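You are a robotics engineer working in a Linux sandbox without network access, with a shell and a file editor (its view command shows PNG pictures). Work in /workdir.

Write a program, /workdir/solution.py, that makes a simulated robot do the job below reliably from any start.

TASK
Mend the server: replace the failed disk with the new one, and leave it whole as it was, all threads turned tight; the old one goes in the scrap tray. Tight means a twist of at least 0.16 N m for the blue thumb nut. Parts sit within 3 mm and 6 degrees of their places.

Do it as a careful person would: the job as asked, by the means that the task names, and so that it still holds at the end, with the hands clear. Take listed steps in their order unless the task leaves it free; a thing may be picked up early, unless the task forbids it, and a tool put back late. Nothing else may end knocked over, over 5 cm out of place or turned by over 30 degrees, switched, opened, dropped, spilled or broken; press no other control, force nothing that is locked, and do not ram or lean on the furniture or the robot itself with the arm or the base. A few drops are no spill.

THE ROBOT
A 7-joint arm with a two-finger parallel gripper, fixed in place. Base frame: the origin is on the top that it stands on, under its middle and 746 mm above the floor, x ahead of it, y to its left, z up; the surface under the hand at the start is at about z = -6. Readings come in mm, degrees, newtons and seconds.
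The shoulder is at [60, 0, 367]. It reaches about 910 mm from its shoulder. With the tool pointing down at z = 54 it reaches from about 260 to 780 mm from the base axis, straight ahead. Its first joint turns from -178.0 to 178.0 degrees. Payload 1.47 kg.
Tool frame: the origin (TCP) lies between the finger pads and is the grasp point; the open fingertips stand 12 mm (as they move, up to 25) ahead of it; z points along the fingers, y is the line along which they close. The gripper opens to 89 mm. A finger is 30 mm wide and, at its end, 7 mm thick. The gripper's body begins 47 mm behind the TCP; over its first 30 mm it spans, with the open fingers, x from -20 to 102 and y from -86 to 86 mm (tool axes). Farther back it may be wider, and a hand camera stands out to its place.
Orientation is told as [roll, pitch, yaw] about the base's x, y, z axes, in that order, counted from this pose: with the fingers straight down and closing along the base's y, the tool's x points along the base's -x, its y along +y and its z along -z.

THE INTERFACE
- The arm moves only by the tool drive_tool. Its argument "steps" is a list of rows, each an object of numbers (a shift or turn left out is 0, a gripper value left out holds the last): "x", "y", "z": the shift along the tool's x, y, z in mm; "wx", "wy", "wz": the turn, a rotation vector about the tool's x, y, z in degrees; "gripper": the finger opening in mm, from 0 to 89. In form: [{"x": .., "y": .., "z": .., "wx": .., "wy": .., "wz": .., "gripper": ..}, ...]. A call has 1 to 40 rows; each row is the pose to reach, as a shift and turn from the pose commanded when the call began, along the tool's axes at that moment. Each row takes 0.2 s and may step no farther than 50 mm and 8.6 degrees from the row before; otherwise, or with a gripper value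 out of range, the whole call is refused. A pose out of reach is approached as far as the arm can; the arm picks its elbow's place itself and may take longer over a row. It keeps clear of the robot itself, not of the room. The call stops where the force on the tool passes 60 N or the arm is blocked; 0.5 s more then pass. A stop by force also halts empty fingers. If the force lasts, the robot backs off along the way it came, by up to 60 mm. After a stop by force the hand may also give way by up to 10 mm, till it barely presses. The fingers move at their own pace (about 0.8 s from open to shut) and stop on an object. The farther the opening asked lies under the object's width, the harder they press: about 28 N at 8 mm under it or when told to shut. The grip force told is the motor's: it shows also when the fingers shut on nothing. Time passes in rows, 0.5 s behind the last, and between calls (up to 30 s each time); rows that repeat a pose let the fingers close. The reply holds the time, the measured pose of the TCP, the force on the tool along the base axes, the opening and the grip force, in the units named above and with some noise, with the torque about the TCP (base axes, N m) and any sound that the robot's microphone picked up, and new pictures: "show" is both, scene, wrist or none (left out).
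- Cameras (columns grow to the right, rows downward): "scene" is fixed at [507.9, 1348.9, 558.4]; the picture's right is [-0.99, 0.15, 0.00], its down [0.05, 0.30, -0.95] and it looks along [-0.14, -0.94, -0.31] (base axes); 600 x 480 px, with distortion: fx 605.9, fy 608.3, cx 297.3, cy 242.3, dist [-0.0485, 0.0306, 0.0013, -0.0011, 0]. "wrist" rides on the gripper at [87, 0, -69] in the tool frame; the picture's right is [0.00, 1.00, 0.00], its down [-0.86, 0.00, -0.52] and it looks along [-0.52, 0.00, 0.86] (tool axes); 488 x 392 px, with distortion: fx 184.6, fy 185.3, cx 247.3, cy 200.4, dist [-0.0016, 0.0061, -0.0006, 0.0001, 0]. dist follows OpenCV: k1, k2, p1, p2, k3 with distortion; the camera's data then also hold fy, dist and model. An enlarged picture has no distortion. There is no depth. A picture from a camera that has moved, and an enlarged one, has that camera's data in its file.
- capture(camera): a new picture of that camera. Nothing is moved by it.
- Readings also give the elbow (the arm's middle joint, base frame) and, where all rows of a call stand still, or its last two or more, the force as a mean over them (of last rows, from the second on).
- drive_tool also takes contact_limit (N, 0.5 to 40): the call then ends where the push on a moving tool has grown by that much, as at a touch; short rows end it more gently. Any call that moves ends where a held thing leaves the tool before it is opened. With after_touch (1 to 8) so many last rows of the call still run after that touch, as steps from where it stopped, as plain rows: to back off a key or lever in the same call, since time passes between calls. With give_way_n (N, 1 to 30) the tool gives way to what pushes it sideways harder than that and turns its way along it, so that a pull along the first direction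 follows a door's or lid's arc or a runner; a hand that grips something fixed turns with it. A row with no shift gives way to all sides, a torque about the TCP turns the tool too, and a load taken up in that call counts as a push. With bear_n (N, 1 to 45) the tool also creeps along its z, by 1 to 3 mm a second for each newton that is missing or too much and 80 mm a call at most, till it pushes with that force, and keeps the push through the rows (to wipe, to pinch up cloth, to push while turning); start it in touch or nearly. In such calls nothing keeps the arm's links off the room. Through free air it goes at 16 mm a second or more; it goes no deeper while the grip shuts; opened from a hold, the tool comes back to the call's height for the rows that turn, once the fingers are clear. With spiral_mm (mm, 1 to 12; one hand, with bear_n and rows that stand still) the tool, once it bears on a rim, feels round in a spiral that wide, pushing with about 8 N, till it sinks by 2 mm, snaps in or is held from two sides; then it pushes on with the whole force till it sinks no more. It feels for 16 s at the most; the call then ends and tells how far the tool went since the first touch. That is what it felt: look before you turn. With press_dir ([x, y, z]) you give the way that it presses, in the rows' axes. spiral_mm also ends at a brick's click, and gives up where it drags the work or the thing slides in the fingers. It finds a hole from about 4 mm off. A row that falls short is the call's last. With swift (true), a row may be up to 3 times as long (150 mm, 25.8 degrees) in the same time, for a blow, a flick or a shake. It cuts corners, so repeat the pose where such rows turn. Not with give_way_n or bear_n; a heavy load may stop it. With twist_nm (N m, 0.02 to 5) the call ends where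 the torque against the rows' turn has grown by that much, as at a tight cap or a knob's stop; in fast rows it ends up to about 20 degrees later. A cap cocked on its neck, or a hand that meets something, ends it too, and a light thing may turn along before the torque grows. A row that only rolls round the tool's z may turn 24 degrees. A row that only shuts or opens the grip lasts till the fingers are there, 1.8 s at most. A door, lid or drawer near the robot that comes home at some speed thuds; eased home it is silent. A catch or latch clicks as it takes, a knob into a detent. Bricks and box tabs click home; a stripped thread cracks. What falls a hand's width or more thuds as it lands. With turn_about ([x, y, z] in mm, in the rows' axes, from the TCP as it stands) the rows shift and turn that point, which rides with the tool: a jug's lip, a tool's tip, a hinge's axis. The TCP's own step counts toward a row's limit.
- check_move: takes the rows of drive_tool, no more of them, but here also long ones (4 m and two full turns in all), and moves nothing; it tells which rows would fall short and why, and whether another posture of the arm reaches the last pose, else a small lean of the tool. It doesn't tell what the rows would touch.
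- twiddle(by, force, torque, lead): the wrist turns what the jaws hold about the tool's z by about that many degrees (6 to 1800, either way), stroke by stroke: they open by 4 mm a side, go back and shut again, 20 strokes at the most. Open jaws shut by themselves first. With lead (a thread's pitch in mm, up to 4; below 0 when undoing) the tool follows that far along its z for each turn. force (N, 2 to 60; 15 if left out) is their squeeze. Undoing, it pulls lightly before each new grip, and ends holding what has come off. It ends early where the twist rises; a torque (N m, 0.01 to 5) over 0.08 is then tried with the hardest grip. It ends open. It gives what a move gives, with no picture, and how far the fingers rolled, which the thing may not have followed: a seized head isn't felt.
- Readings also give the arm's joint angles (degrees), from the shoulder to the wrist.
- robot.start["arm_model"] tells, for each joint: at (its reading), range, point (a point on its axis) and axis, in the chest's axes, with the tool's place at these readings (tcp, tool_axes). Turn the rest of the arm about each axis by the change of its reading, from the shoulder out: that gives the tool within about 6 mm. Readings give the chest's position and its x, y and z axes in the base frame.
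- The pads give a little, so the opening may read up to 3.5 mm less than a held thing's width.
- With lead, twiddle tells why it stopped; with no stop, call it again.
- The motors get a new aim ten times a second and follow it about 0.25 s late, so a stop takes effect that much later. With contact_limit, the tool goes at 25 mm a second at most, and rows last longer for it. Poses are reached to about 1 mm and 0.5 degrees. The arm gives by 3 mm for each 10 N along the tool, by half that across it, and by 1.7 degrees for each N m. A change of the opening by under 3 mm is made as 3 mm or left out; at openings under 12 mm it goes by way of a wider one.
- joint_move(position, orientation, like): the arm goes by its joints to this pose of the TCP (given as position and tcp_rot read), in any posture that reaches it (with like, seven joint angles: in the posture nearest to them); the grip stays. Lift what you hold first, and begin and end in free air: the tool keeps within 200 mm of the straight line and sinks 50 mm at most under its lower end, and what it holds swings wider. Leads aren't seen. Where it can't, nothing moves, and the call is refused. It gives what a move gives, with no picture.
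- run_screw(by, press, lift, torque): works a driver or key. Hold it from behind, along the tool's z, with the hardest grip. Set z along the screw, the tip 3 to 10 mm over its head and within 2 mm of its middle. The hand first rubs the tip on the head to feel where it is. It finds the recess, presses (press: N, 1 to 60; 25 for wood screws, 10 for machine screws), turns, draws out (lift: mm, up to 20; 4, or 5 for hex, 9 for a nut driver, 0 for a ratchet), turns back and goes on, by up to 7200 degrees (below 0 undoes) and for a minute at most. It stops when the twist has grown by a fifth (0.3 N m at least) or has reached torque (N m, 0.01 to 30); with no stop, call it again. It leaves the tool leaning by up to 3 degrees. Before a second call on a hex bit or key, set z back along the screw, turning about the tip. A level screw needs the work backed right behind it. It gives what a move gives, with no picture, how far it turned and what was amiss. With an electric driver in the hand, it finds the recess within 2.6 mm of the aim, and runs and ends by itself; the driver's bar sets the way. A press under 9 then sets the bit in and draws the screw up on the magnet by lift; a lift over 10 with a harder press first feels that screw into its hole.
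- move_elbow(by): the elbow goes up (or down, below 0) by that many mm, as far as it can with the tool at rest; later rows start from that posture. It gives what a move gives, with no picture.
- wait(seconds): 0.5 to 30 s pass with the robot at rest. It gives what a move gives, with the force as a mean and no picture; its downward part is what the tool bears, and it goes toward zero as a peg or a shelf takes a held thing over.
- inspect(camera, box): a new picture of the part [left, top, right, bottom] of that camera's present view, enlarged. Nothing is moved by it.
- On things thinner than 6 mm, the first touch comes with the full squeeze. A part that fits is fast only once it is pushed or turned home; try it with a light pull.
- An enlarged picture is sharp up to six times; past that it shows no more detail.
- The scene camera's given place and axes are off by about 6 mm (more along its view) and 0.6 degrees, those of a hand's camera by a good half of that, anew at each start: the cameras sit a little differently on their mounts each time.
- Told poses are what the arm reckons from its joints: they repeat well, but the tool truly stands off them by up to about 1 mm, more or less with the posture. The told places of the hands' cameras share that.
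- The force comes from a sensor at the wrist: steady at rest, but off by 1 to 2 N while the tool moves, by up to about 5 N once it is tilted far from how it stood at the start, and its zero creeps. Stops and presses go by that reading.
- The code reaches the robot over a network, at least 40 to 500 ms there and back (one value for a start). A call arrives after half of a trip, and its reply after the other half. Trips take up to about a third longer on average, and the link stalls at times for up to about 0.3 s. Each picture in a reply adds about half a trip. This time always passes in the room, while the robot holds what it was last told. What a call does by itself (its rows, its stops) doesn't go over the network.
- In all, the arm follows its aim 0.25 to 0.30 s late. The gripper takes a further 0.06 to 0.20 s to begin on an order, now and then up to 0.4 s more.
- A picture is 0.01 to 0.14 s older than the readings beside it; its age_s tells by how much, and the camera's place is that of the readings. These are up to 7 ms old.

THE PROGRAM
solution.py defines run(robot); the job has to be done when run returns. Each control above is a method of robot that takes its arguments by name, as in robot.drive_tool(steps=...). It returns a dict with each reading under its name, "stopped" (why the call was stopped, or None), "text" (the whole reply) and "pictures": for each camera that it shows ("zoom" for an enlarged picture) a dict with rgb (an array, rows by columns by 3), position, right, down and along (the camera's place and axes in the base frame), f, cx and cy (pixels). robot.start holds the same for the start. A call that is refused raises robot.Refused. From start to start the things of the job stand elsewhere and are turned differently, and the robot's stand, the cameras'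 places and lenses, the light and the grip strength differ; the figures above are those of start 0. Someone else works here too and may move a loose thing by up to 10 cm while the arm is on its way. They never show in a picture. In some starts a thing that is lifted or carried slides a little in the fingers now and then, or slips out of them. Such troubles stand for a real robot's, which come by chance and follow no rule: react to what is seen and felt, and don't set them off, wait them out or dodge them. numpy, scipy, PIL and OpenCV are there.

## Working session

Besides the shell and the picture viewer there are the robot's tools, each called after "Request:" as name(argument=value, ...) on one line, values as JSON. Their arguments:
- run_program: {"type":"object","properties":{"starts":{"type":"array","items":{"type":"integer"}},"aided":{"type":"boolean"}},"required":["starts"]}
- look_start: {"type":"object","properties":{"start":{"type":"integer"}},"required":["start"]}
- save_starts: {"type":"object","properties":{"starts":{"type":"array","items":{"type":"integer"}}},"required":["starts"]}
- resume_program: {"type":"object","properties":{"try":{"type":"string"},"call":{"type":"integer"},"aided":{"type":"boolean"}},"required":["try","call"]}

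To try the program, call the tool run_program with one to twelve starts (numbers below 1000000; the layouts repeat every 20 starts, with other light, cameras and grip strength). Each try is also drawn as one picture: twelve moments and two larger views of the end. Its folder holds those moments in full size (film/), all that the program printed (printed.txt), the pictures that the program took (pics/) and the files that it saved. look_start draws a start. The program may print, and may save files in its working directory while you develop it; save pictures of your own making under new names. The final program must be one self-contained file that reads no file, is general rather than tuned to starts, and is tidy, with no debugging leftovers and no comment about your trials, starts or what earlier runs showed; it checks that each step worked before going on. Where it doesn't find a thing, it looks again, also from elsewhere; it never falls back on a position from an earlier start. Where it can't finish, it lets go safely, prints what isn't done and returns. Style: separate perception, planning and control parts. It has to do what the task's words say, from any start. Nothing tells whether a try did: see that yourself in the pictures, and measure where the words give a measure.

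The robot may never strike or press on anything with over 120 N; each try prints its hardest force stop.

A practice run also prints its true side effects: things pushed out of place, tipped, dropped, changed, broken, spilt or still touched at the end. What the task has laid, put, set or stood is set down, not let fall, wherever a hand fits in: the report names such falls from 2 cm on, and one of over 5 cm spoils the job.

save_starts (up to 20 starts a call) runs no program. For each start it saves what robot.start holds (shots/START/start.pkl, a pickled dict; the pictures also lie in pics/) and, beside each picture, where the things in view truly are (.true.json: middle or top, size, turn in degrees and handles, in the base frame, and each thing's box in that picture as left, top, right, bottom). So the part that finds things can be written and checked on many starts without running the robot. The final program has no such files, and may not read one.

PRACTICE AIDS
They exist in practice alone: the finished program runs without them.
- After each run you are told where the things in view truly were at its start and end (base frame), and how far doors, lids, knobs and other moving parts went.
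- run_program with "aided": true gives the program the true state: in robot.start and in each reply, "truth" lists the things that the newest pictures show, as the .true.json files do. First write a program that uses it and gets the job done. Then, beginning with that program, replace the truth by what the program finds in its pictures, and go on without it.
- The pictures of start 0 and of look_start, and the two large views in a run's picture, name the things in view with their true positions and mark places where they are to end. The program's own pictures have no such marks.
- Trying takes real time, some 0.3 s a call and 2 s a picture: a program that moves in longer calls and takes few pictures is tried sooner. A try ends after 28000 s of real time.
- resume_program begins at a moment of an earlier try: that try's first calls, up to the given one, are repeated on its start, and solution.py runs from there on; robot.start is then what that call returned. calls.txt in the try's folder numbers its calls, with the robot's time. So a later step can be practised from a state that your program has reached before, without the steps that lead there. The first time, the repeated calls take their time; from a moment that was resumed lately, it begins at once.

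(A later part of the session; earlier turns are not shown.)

View /workdir/pics/a.png

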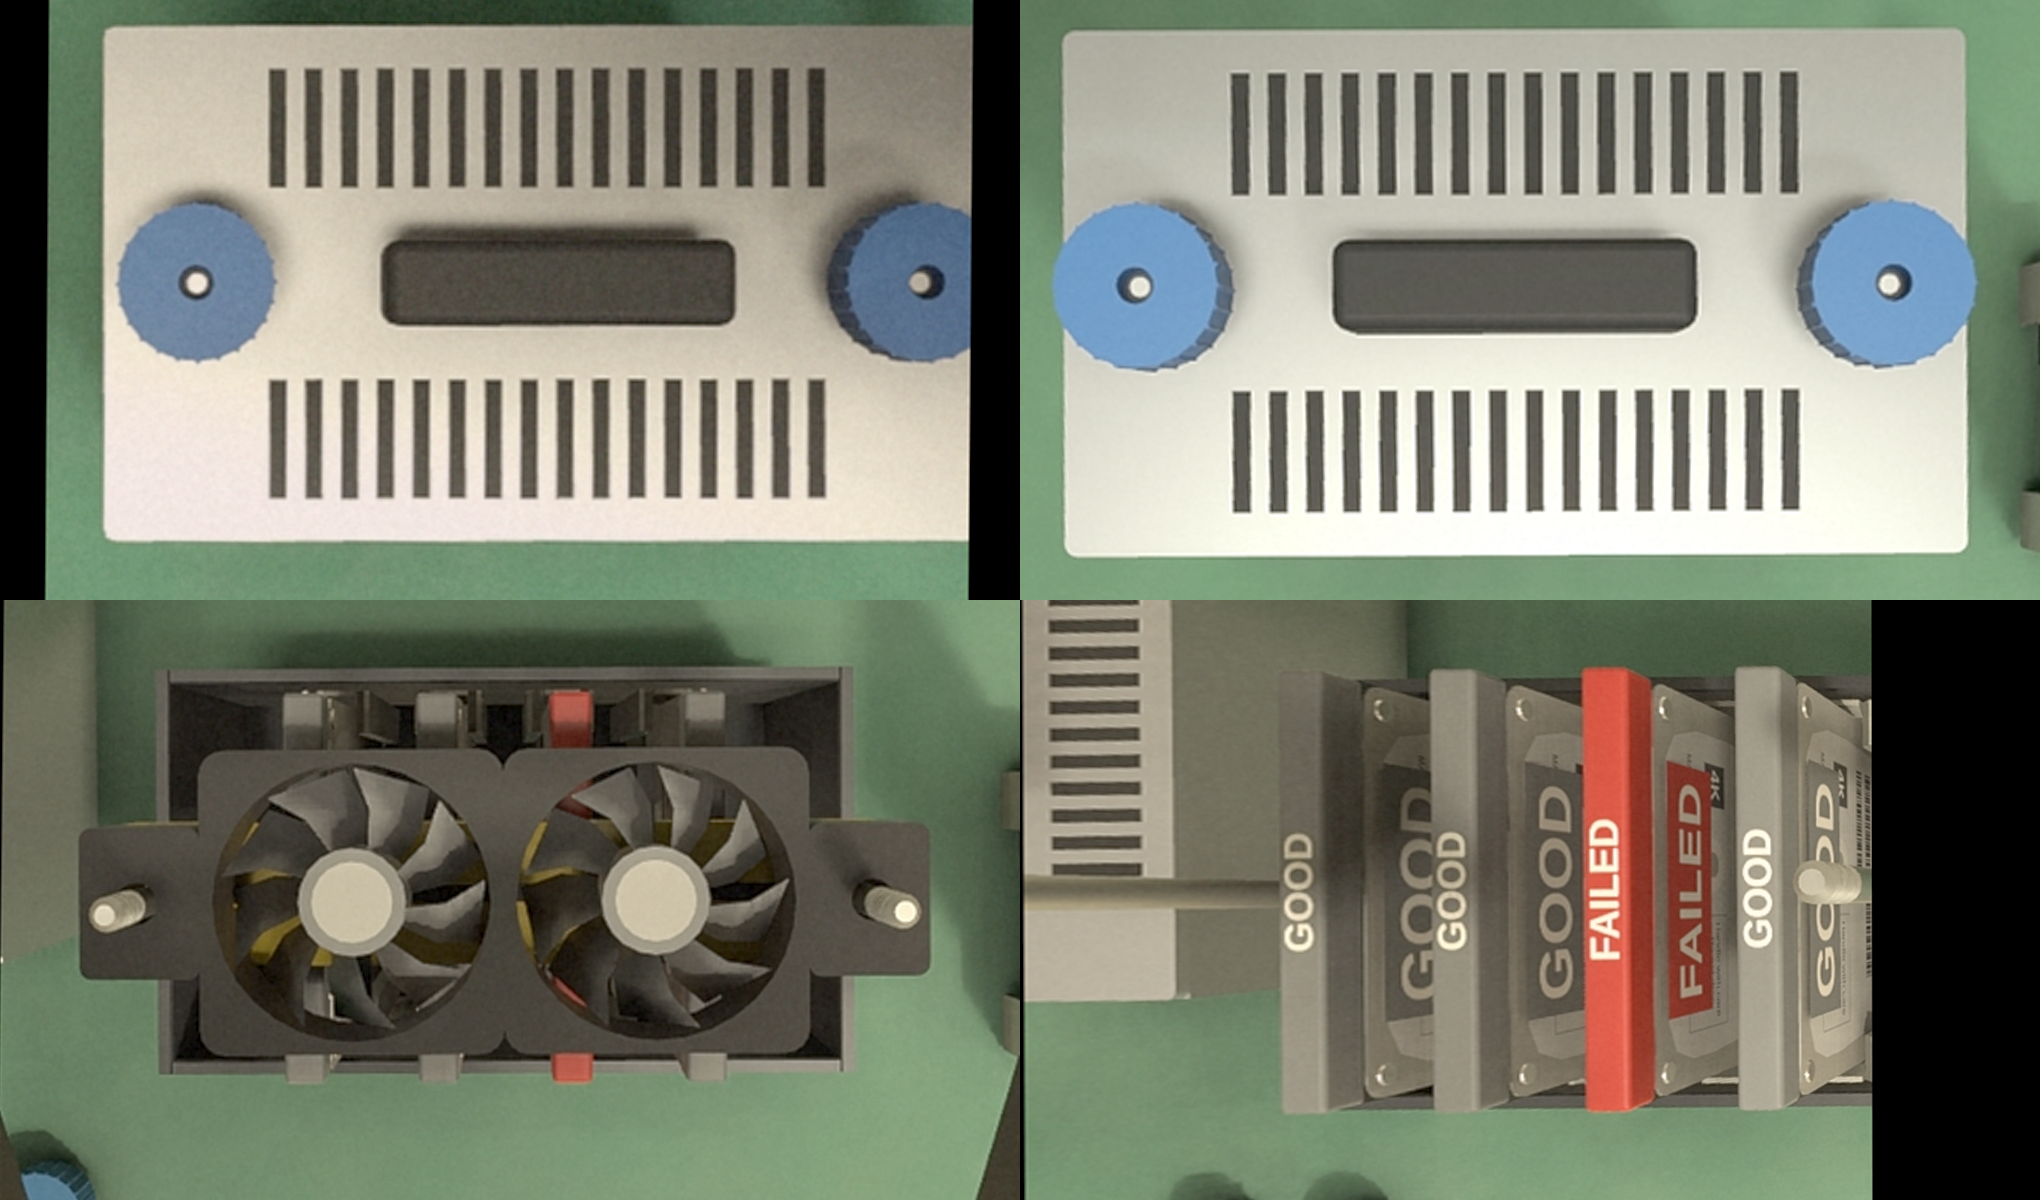

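```bash
cd /workdir && ls -la . dev runs shots/0 shots/0/pics && cat dev/base.py
```

```text
Start 1 has random slips (hood slipped out once at lift). Bar/fan go on studs fine with 1mm offset. runs/011_start1 call 429 = bar+fan back, hood just gripped on mat.
Without hood, nut slid down the stud w/o engaging thread.
Replays (resume) are NOT deterministic unless cached; slips seen right at lift-off (fan, hood stayed near place).
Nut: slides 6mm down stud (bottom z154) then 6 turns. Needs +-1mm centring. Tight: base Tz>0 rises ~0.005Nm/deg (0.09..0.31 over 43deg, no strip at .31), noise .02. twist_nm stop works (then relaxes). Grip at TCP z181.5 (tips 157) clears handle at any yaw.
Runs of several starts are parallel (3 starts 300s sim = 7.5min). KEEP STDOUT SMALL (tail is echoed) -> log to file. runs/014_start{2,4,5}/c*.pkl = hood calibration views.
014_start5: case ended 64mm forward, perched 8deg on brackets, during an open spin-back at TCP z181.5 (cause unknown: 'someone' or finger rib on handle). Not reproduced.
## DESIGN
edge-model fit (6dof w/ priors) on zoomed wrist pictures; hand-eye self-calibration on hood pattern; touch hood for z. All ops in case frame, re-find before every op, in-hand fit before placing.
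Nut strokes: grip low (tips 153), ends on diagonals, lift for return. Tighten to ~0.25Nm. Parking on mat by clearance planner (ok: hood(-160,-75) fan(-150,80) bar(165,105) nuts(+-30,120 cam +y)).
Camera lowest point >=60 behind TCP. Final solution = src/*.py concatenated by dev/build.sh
.:
total 44
drwxr-xr-x  7 agent agent 4096 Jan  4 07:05 .
drwxr-xr-x 22 root  root  4096 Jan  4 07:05 ..
drwxr-xr-x  2 agent agent 4096 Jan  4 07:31 dev
drwxr-xr-x  2 agent agent 4096 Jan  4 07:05 pics
drwxr-xr-x 18 agent agent 4096 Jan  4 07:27 runs
drwxr-xr-x 22 agent agent 4096 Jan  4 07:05 shots
-rw-r--r--  1 agent agent 7080 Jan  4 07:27 solution.py
drwxr-xr-x  3 agent agent 4096 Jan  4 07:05 start0
-rw-r--r--  1 agent agent 1505 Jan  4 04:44 survey.py

dev:
total 72
drwxr-xr-x 2 agent agent 4096 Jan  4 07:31 .
drwxr-xr-x 7 agent agent 4096 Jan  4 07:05 ..
-rw-r--r-- 1 agent agent 5855 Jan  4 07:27 base.py
-rw-r--r-- 1 agent agent  891 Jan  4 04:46 e1.py
-rw-r--r-- 1 agent agent 2072 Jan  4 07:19 e10.py
-rw-r--r-- 1 agent agent 1225 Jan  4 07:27 e11.py
-rw-r--r-- 1 agent agent  907 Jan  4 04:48 e2.py
-rw-r--r-- 1 agent agent  832 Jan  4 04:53 e3.py
-rw-r--r-- 1 agent agent 1743 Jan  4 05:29 e4.py
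-rw-r--r-- 1 agent agent 1504 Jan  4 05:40 e5.py
-rw-r--r-- 1 agent agent 1548 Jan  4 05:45 e6.py
-rw-r--r-- 1 agent agent 1433 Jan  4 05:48 e7.py
-rw-r--r-- 1 agent agent 1446 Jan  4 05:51 e8.py
-rw-r--r-- 1 agent agent 1534 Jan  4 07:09 e9.py
-rwxr-xr-x 1 agent agent  117 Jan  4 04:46 mk.sh
-rw-r--r-- 1 agent agent  503 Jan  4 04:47 mont.py
-rw-r--r-- 1 agent agent 1457 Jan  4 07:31 rect.py

runs:
total 72
drwxr-xr-x 18 agent agent 4096 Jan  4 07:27 .
drwxr-xr-x  7 agent agent 4096 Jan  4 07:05 ..
drwxr-xr-x  3 agent agent 4096 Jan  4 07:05 002_start1
drwxr-xr-x  2 agent agent 4096 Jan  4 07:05 003_start1
drwxr-xr-x  2 agent agent 4096 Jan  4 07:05 004_start1
drwxr-xr-x  2 agent agent 4096 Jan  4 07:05 005_start1
drwxr-xr-x  2 agent agent 4096 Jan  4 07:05 006_start1
drwxr-xr-x  2 agent agent 4096 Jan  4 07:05 007_start1
drwxr-xr-x  2 agent agent 4096 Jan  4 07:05 008_start1
drwxr-xr-x  2 agent agent 4096 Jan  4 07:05 009_start1
drwxr-xr-x  2 agent agent 4096 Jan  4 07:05 010_start1
drwxr-xr-x  2 agent agent 4096 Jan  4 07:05 011_start1
drwxr-xr-x  2 agent agent 4096 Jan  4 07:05 012_start1
drwxr-xr-x  4 agent agent 4096 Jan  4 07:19 013_start1
drwxr-xr-x  4 agent agent 4096 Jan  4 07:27 014_start2
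drwxr-xr-x  4 agent agent 4096 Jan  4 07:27 014_start4
drwxr-xr-x  4 agent agent 4096 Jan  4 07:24 014_start5
drwxr-xr-x  4 agent agent 4096 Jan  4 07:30 015_start5

shots/0:
total 1420
drwxr-xr-x  3 agent agent    4096 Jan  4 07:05 .
drwxr-xr-x 22 agent agent    4096 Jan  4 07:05 ..
drwxr-xr-x  2 agent agent    4096 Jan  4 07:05 pics
-rw-r--r--  1 agent agent 1440771 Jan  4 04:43 start.pkl

shots/0/pics:
total 704
drwxr-xr-x 2 agent agent   4096 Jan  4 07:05 .
drwxr-xr-x 3 agent agent   4096 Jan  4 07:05 ..
-rw-r--r-- 1 agent agent    275 Jan  1  1970 000_scene.json
-rw-r--r-- 1 agent agent 426230 Jan  1  1970 000_scene.png
-rw-r--r-- 1 agent agent   1148 Jan  1  1970 000_scene.true.json
-rw-r--r-- 1 agent agent    272 Jan  1  1970 000_wrist.json
-rw-r--r-- 1 agent agent 266018 Jan  1  1970 000_wrist.png
-rw-r--r-- 1 agent agent   1146 Jan  1  1970 000_wrist.true.json
import numpy as np, cv2, pickle, os, time
np.set_printoptions(suppress=True)
from scipy.spatial.transform import Rotation as Rot
R0=np.diag([-1.,1.,-1.])
def Rz(d): return Rot.from_euler('z',d,degrees=True).as_matrix()
def rot_of(r): return Rot.from_euler('xyz',r['tcp_rot'],degrees=True).as_matrix()@R0
class X:
    def __init__(s,robot):
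        s.r=robot; s.last=robot.start; s.log=[]
    def call(s,name,quiet=False,**k):
        r=getattr(s.r,name)(**k)
        if 'position' in r: s.last=r
        if 'position' in r: open('log.txt','a').write(f"{r['time_s']} {name} {len(k.get('steps',[]))} { {a:round(b,1) for a,b in k.get('steps',[{}])[-1].items() if abs(b)>0.3} } -> {s.L(s.p).round(1)} {r['tcp_rot']} F{r['force']} g{r['grip_width']} {np.round(r['joint angles']).astype(int)} {(r['stopped'] or '')[:50]} {r.get('heard','')}\n")
        if not quiet:
            t=r['text'].split('\n')
            t=[l for l in t if not l.startswith(('elbow','chest','truth'))]
            print(name,{a:b for a,b in k.items() if a!='steps'},'|',' | '.join(t)[:900])
        return r
    @property
    def p(s): return np.array(s.last['position'],float)
    @property
    def R(s): return rot_of(s.last)
    def move(s,p,R=None,grip=None,step=40,quiet=True,hold=0,**k):
        if R is not None:
            ya=lambda R:np.degrees(np.arctan2(R[1,1],R[0,1])); wr=lambda a:(a+180)%360-180
            az=lambda p:np.degrees(np.arctan2(p[1],p[0]))
            j=s.last['joint angles'][6]+wr(az(p)-az(s.p)); d=wr(ya(R)-ya(s.R))
            if abs(j-d)>180:
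                d+=360*np.sign(j-d); s.spin(-d+np.sign(d)*10,step=24)
        for _ in range(10):
            Rc=s.R; R_=Rc if R is None else R
            d=Rc.T@(np.array(p,float)-s.p); w=Rot.from_matrix(Rc.T@R_).as_rotvec(degrees=True)
            n=int(max(1,np.ceil(np.linalg.norm(d)/step),np.ceil(np.linalg.norm(w)/8)))
            rows=[dict(zip(['x','y','z','wx','wy','wz'],map(float,np.r_[d,w]*(i+1)/n))) for i in range(min(n,40-hold))]
            rows+=[dict(rows[-1]) for _ in range(hold)]
            if grip is not None:
                for q in rows:q['gripper']=grip
            r=s.call('drive_tool',quiet=quiet and True,steps=rows,**k)
            if r['stopped'] and quiet: print('STOP',r['stopped'],r['position'],r['force'])
            if n<=40-hold or r['stopped']: return r
    def grip(s,w,quiet=False): return s.call('drive_tool',quiet=quiet,steps=[{'gripper':w}])
    def snap(s,name,cam='wrist',box=None):
        r=s.r.capture(camera=cam) if box is None else s.r.inspect(camera=cam,box=[int(b) for b in box])
        pic=list(r['pictures'].values())[0]
        pickle.dump(dict(pic=pic,p=s.p,R=s.R,truth=r.get('truth'),grip=s.last['grip_width']),open(name+'.pkl','wb'))
        cv2.imwrite(name+'.png',pic['rgb'][:,:,::-1]); return r
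    def setcase(s,c,yaw): s.c=np.array(c,float); s.yaw=yaw
    def W(s,q): return s.c+Rz(s.yaw)@np.array(q,float)
    def L(s,p): return Rz(s.yaw).T@(np.array(p,float)-s.c)
    def T(s,camdir,tilt=0):
        # tool down, camera side towards case-frame angle camdir
        return Rz(s.yaw+camdir+180)@R0@Rot.from_euler('y',tilt,degrees=True).as_matrix()
    def truth(s,r):
        T=r['truth']; T=T['things'] if isinstance(T,dict) else T
        for t in T:
          if t['name'] not in ('scrap tray','small green work tray','server leaflet'): print('   ',t['name'],s.L(t.get('centre',t.get('top'))).round(1),t['size'],(t['yaw']-s.yaw+180)%360-180,t.get('tilt'),{k:v for k,v in t.items() if k not in('name','centre','top','size','yaw','tilt','box')})
    def settle(s,p,R,tol=0.4,n=5,**k):
        s.move(p,R,**k)
        for i in range(n):
            e=np.array(p)-s.p; a=Rot.from_matrix(R@s.R.T).as_rotvec(degrees=True)
            if getattr(s,'v',0): print('  err',e.round(2),a.round(2),s.last['time_s'])
            if s.last['stopped'] or (np.abs(e).max()<tol and np.abs(a).max()<0.3): break
            s.move(s.p+0.6*e,Rot.from_rotvec(0.5*a,degrees=True).as_matrix()@s.R)
        return s.last
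    def brief(s,tag=''):
        r=s.last; print(tag,'t',r['time_s'],'L',s.L(s.p).round(1),'rot',r['tcp_rot'],'F',(Rz(s.yaw).T@np.array(r.get('mean force',r['force']))).round(1),'T',(Rz(s.yaw).T@np.array(r['torque'])).round(2),'g',r['grip_width'],r['finger_force'],'j7',r['joint angles'][6],(r['stopped'] or '')[:40],[ (k,v) for k,v in r.items() if 'sound' in k or 'heard' in k])
    def spin(s,deg,dz=0,step=20,**k):
        n=int(np.ceil(abs(deg)/step))
        return s.call('drive_tool',quiet=True,steps=[{'wz':deg*(i+1)/n,'z':dz*(i+1)/n} for i in range(n)],**k)
    def dz(s,d,step=10,**k):
        n=min(40,int(np.ceil(abs(d)/step)))
        return s.call('drive_tool',quiet=True,steps=[{'z':-d*(i+1)/n} for i in range(n)],**k)
    def look(s,name,pt,half=40):
        pic=s.r.capture(camera='wrist')['pictures']['wrist'] if not hasattr(s,'K') else None
        if pic is not None:
            Rc=np.array([pic['right'],pic['down'],pic['along']]).T
            s.K=(s.R.T@Rc,s.R.T@(pic['position']-s.p),pic['f'],pic['cx'],pic['cy'])
        Rc,pc,f,cx,cy=s.K
        q=(s.R@Rc).T@(s.W(pt)-s.p-s.R@pc); u=cx+f*q[0]/q[2]; v=cy+f*q[1]/q[2]; h=f*half/q[2]
        return s.snap(name,box=[max(0,u-h),max(0,v-.8*h),min(487,u+h),min(391,v+.8*h)])
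    def slook(s,name,pt,half=80):
        import json
        pic=s.r.capture(camera='scene')['pictures']['scene'] if not hasattr(s,'S') else s.S
        s.S=pic; Rc=np.array([pic['right'],pic['down'],pic['along']]).T
        q=Rc.T@(s.W(pt)-pic['position']); f=pic['f'];u=pic['cx']+f*q[0]/q[2]; v=pic['cy']+f*q[1]/q[2]; h=f*half/q[2]
        return s.snap(name,cam='scene',box=[max(0,u-h),max(0,v-.8*h),min(599,u+h),min(479,v+.8*h)])
    def put(s,xy,z,R,g,hi=260):
        s.move(s.W([*xy,hi]),R); s.settle(s.W([*xy,z+8]),R); s.dz(-16,step=2,contact_limit=4); s.brief('put'); s.grip(g,True)
```

```bash
cd /workdir && cat dev/rect.py dev/mont.py dev/mk.sh && cat shots/0/pics/*scene*.true.json | head -150 && ls runs/014_start2 runs/014_start2/pics | head -80
```

```text
import pickle,numpy as np,cv2,sys
from scipy.spatial.transform import Rotation as Rot
def rect(f,c,yaw,z,cx=0,cy=0,w=170,h=100,s=6):
    p=pickle.load(open(f,'rb'))['pic']
    X,Y=np.meshgrid((np.arange(w*s)-w*s/2)/s+cx,-(np.arange(h*s)-h*s/2)/s+cy)
    P=np.stack([X,Y,0*X+z],-1)@Rot.from_euler('z',yaw,degrees=True).as_matrix().T+c-p['position']
    u=p['cx']+p['f']*(P@p['right'])/(P@p['along'])-.5; v=p['cy']+p['f']*(P@p['down'])/(P@p['along'])-.5
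    im=cv2.remap(p['rgb'][:,:,::-1],u.astype('f4'),v.astype('f4'),cv2.INTER_CUBIC)
    return (255*(im/255.)**0.7).astype('u1')
if __name__=='__main__':
    c1=np.array([399.8,-338.8,-2])
    ims=[rect('runs/014_start2/c0.pkl',np.array([501,-157.3,5]),-179,148.5),rect('runs/014_start4/c4.pkl',np.array([401,-303.3,3]),-59,148.5),
     rect('runs/008_start1/fan1.pkl',c1,-77,146),rect('runs/009_start1/d0.pkl',c1,-77,122)]
    cv2.imwrite('pics/a.png',np.vstack([np.hstack(ims[:2]),np.hstack(ims[2:])]))
    def edges(pr,s=6):
        g=np.gradient(cv2.GaussianBlur(pr.astype('f4')[None],(0,0),1)[0]); a=abs(g)
        i=[k for k in range(1,len(a)-1) if a[k]>a[k-1] and a[k]>=a[k+1] and a[k]>2.5]
        return np.round([(k+(a[k-1]-a[k+1])/(2*(a[k-1]-2*a[k]+a[k+1]))-len(a)/2)/s for k in i],2)
    g=ims[0].mean(2)
    print(edges(g[140:170].mean(0))); print(edges(g[430:460].mean(0))); print(edges(g[290:310].mean(0)))
    k=np.argmin(g[140:170,490:530].mean(0))+490; print(edges(g[:,k-3:k+4].mean(1)))
import cv2,sys,numpy as np
# mont.py ncols width files...
n=int(sys.argv[1]);w=int(sys.argv[2]);fs=sys.argv[3:]
ims=[]
for f in fs:
    im=cv2.imread(f); im=cv2.resize(im,(w,int(w*0.8)),interpolation=cv2.INTER_AREA if im.shape[1]>w else cv2.INTER_CUBIC)
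    cv2.putText(im,f.split('/')[-1][:-4],(4,16),0,0.55,(0,255,255),1,cv2.LINE_AA); ims.append(im)
while len(ims)%n: ims.append(np.zeros_like(ims[0]))
cv2.imwrite('/workdir/pics/a.png',np.vstack([np.hstack(ims[i:i+n]) for i in range(0,len(ims),n)]))
#!/bin/bash
# usage: mk.sh script  -> solution.py = base + script
cat /workdir/dev/base.py $1 > /workdir/solution.py
{"time_s": 0.0, "things": [{"name": "silver hood", "centre": [389.0, 300.0, 124.0], "size": [148.0, 86.0, 81.0], "yaw": -126.0, "tilt": 0, "foot_top_z": [84.0, 165.0], "box": [236, 258, 315, 325]}, {"name": "new disk", "centre": [284.0, 191.0, 54.0], "size": [7.0, 70.0, 108.0], "yaw": -126.0, "tilt": 0, "foot_top_z": [0.0, 108.0], "box": [315, 268, 337, 318]}, {"name": "blue thumb nut", "centre": [423.0, 347.0, 157.0], "size": [25.0, 25.0, 14.0], "yaw": 155.0, "tilt": 0, "foot_top_z": [150.0, 164.0], "box": [254, 273, 268, 284]}, {"name": "blue thumb nut", "centre": [354.0, 253.0, 156.0], "size": [25.0, 25.0, 14.0], "yaw": -91.0, "tilt": 0, "foot_top_z": [149.0, 163.0], "box": [285, 254, 298, 265]}, {"name": "scrap tray", "top": [230.0, 100.0, 4.0], "size": [98.0, 132.0], "yaw": -126.0}, {"name": "server case", "centre": [389.0, 300.0, 80.0], "size": [148.0, 86.0, 160.0], "yaw": -126.0, "tilt": 0, "foot_top_z": [0.0, 160.0], "box": [237, 296, 315, 364]}, {"name": "small green work tray", "centre": [397.0, 294.0, 11.0], "size": [660.0, 280.0, 34.0], "yaw": -126.0, "tilt": 0, "foot_top_z": [-6.0, 28.0], "box": [96, 291, 397, 468]}]}runs/014_start2:
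c0.pkl
c0.png
c1.pkl
c1.png
c2.pkl
c2.png
c3.pkl
c3.png
c4.pkl
c4.png
calls.txt
end.pkl
end.png
film
film.png
nut.pkl
nut.png
pics
printed.txt
solution.py
w0.pkl
w0.png

runs/014_start2/pics:
000_scene.json
000_scene.png
000_wrist.json
000_wrist.png
003_wrist.json
003_wrist.png
004_wrist.json
004_wrist.png
005_zoom.json
005_zoom.png
008_zoom.json
008_zoom.png
010_zoom.json
010_zoom.png
013_zoom.json
013_zoom.png
015_zoom.json
015_zoom.png
097_zoom.json
097_zoom.png
226_zoom.json
226_zoom.png
```

```bash
cd /workdir && python3 dev/mont.py 4 480 runs/014_start2/w0.png runs/014_start2/c0.png runs/014_start2/c1.png runs/014_start2/c4.png runs/008_start1/hood1.png runs/008_start1/fan1.png runs/009_start1/b1.png runs/009_start1/d1.png runs/009_start1/f1.png runs/010_start1/n1.png runs/007_start1/stud.png runs/014_start2/nut.png; cat dev/e10.py; ls runs/008_start1 runs/009_start1 runs/010_start1 runs/011_start1 runs/012_start1 runs/007_start1
```

```text
def run(robot):
    x=X(robot); T=robot.start['truth']
    N=np.array([t['centre'] for t in T if t['name']=='blue thumb nut']); H=[t for t in T if t['name']=='silver hood'][0]
    c=(N.sum(0)+H['centre'])/3; c[2]=H['foot_top_z'][0]-84
    x.setcase(c,H['yaw'])
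    out=np.degrees(np.arctan2(c[1],c[0]))-H['yaw']; out=(out+90)%360-90; ax=0 if out<90 else 180
    for i,(q,cd,t) in enumerate([([0,0,330],ax,30),([0,0,240],90,0),([0,0,240],ax,0),([0,0,240],-90,0),([0,40,260],-90,20)]):
        x.move(x.W(q),x.T(cd,t)); x.snap(f'w{i}') if i==0 else 0; x.look(f'c{i}',[0,0,150],95)
    x.move(x.W([0,0,200]),x.T(ax),grip=36); x.dz(-35,step=2,contact_limit=4); x.brief('touch'); x.dz(40)
    sx=58; R=x.T(out-120)
    x.move(x.W([sx,0,215]),R,grip=32); x.settle(x.W([sx,0,181.5]),R)
    for i in range(14):
        x.grip(15,True)
        x.spin(-240,-0.67,step=24); x.brief('spin') if i in(0,1) or i>6 else 0
        x.dz(3,step=1,contact_limit=5)
        if not x.last['stopped']:
            x.brief('pull'); x.dz(5,step=1,contact_limit=5); x.brief(f'pull2 {i}')
            if not x.last['stopped']: break
        x.grip(32,True)
        x.spin(240,0.3,step=24); x.settle(x.W([sx,0,181.5]),R,n=1)
    x.dz(20); R=x.T(out+120)
    x.truth(x.look('nut',[sx,0,185],30))
    for off in (2.5,2,1.5,-1.5,-2,-2.5,0):
        x.settle(x.W([sx+off,0,194]),R); x.dz(-20,step=1,contact_limit=4); x.brief(f'on {off}')
        if off: x.dz(195-x.L(x.p)[2],step=2,contact_limit=6); 
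        if off and x.last['stopped']: x.brief('stuck'); break
    for i in range(14):
        x.spin(240,0.67,step=10,twist_nm=0.12); x.brief('spin')
        if x.last['stopped']: break
        x.grip(32,True); x.spin(-240,step=24); x.settle(x.W([sx,0,181.5]),R,n=1); x.grip(10,True)
    print(x.last['stopped'])
    x.grip(32,True); x.settle(x.W([sx,0,181.5]),R,n=1); x.call('wait',seconds=0.5,quiet=True); x.brief('free'); x.grip(10,True); x.brief('grip')
    for i in range(16):
        x.spin(1.5 if i<10 else 5); x.brief('tight')
    x.grip(32,True); x.dz(40); x.truth(x.look('end',[sx,0,155],30))
runs/007_start1:
calls.txt
fan0.pkl
fan0.png
fan1.pkl
fan1.png
fan2.pkl
fan2.png
film.png
h.pkl
h.png
hood0.pkl
hood0.png
hood1.pkl
hood1.png
hood2.pkl
hood2.png
nutdown.pkl
nutdown.png
printed.txt
s1.pkl
s1.png
s2.pkl
s2.png
solution.py
stud.pkl
stud.png

runs/008_start1:
calls.txt
fan0.pkl
fan0.png
fan1.pkl
fan1.png
fan2.pkl
fan2.png
film.png
hood0.pkl
hood0.png
hood1.pkl
hood1.png
hood2.pkl
hood2.png
printed.txt
s1.pkl
s1.png
s2.pkl
s2.png
solution.py

runs/009_start1:
b0.pkl
b0.png
b1.pkl
b1.png
b2.pkl
b2.png
calls.txt
d0.pkl
d0.png
d1.pkl
d1.png
d2.pkl
d2.png
d3.pkl
d3.png
d4.pkl
d4.png
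f0.pkl
f0.png
f1.pkl
f1.png
f2.pkl
f2.png
film.png
printed.txt
s1.pkl
s1.png
s2.pkl
s2.png
s3.pkl
s3.png
solution.py

runs/010_start1:
calls.txt
film.png
n0.pkl
n0.png
n1.pkl
n1.png
n2.pkl
n2.png
printed.txt
s50.pkl
s50.png
s72.pkl
s72.png
s80.pkl
s80.png
s9.pkl
s9.png
solution.py
w.pkl
w.png

runs/011_start1:
calls.txt
film.png
printed.txt
solution.py

runs/012_start1:
calls.txt
end.pkl
end.png
film.png
h0.pkl
h0.png
h1.pkl
h1.png
printed.txt
solution.py
```

View /workdir/pics/a.png

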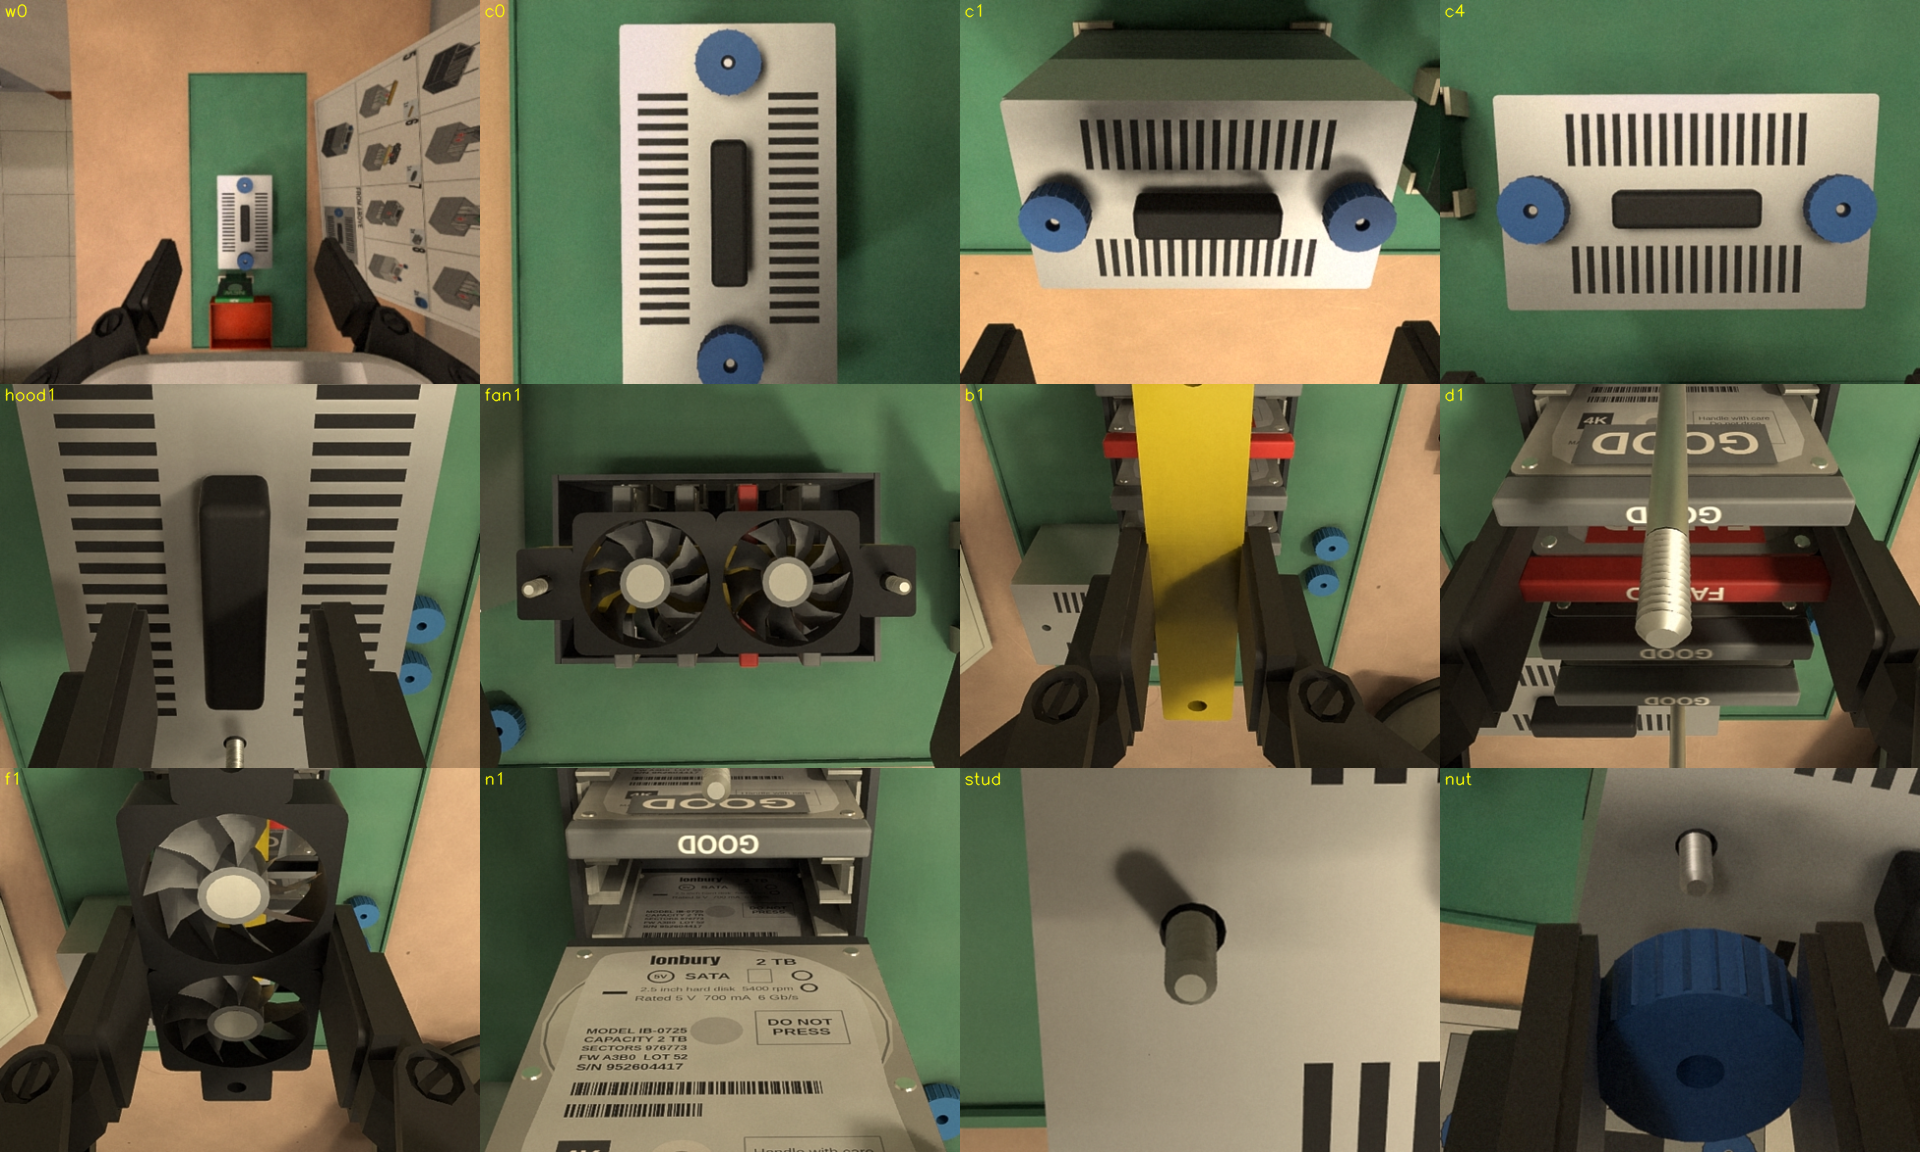

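View /workdir/start0/pics/000_scene.png

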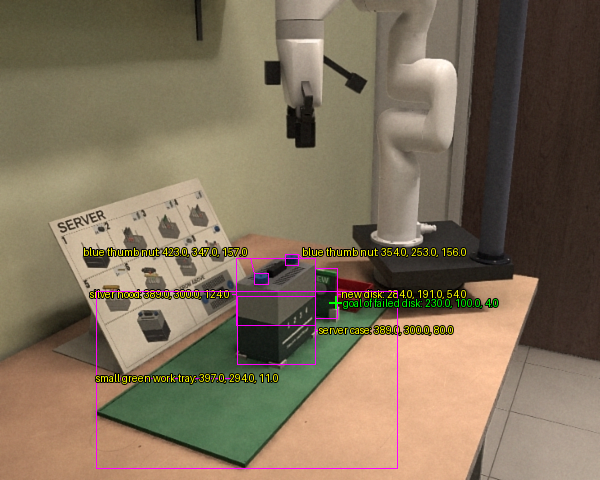

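```bash
cd /workdir && ls . dev src 2>&1; python3 - <<'E'
import pickle,numpy as np
s=pickle.load(open('shots/0/start.pkl','rb'))
print(s.keys()); print(s['arm_model']); print({k:(v if k!='rgb' else v.shape) for k,v in s['pictures']['wrist'].items()})
p=pickle.load(open('runs/014_start2/c0.pkl','rb')); print({k:(v if k!='rgb' else v.shape) for k,v in p['pic'].items()})
import cv2,scipy; print(cv2.__version__,scipy.__version__,np.__version__)
E
python3 dev/mont.py 5 384 shots/{0..19}/pics/000_scene.png
```

```text
ls: cannot access 'src': No such file or directory
.:
dev
pics
runs
shots
solution.py
start0
survey.py

dev:
base.py
e1.py
e10.py
e11.py
e2.py
e3.py
e4.py
e5.py
e6.py
e7.py
e8.py
e9.py
mk.sh
mont.py
rect.py
dict_keys(['stopped', 'text', 'time_s', 'position', 'tcp_rot', 'force', 'torque', 'grip_width', 'finger_force', 'joint angles', 'elbow', 'chest position', 'chest axes', 'pictures', 'arm_model'])
{'at': [43.76, -2.23, 7.27, 105.47, 0.32, 76.73, -129.02], 'range': [[-175.0, 175.0], [-116.0, 118.0], [-175.0, 175.0], [-3.0, 181.0], [-175.0, 175.0], [-95.0, 178.0], [-175.0, 175.0]], 'point': [[60.0, 0.0, 0.0], [60.0, 0.0, 0.0], [51.8, -7.9, 292.8], [84.8, 32.9, 294.8], [305.7, 305.9, 291.7], [305.7, 305.9, 291.7], [353.5, 364.9, 194.8]], 'axis': [[0.0, 0.0, 1.0], [-0.6916, 0.7223, 0.0], [-0.0281, -0.0269, 0.9992], [-0.7774, 0.629, -0.0049], [0.6132, 0.7559, -0.2293], [-0.7766, 0.63, 0.0004], [-0.0002, 0.0005, -1.0]], 'slides': [False, False, False, False, False, False, False], 'tcp': [353.5, 365.0, 45.0], 'tool_axes': [[-1.0, 0.0006, 0.0002], [0.0006, 1.0, 0.0005], [-0.0002, 0.0005, -1.0]]}
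{'position': array([266.9, 364.3, 482.1]), 'right': array([ 1.e-03,  1.e+00, -3.e-04]), 'down': array([ 8.557e-01, -8.000e-04,  5.176e-01]), 'along': array([ 5.176e-01, -8.000e-04, -8.557e-01]), 'f': 184.6, 'cx': 247.3, 'cy': 200.4, 'fy': 185.3, 'dist': array([-0.0016,  0.0061, -0.0006,  0.0001,  0.    ]), 'model': 'radial', 'age_s': 0.056, 'rgb': (392, 488, 3)}
{'position': array([ 541.4, -156.6,  439.5]), 'right': array([ 0.0107, -1.    ,  0.0029]), 'down': array([-0.9998, -0.0107,  0.0189]), 'along': array([-0.0189, -0.0031, -0.9998]), 'f': 732.1, 'cx': 247.1, 'cy': 108.3, 'age_s': 0.025, 'rgb': (392, 488, 3)}
4.12.0 1.16.1 2.3.5
```

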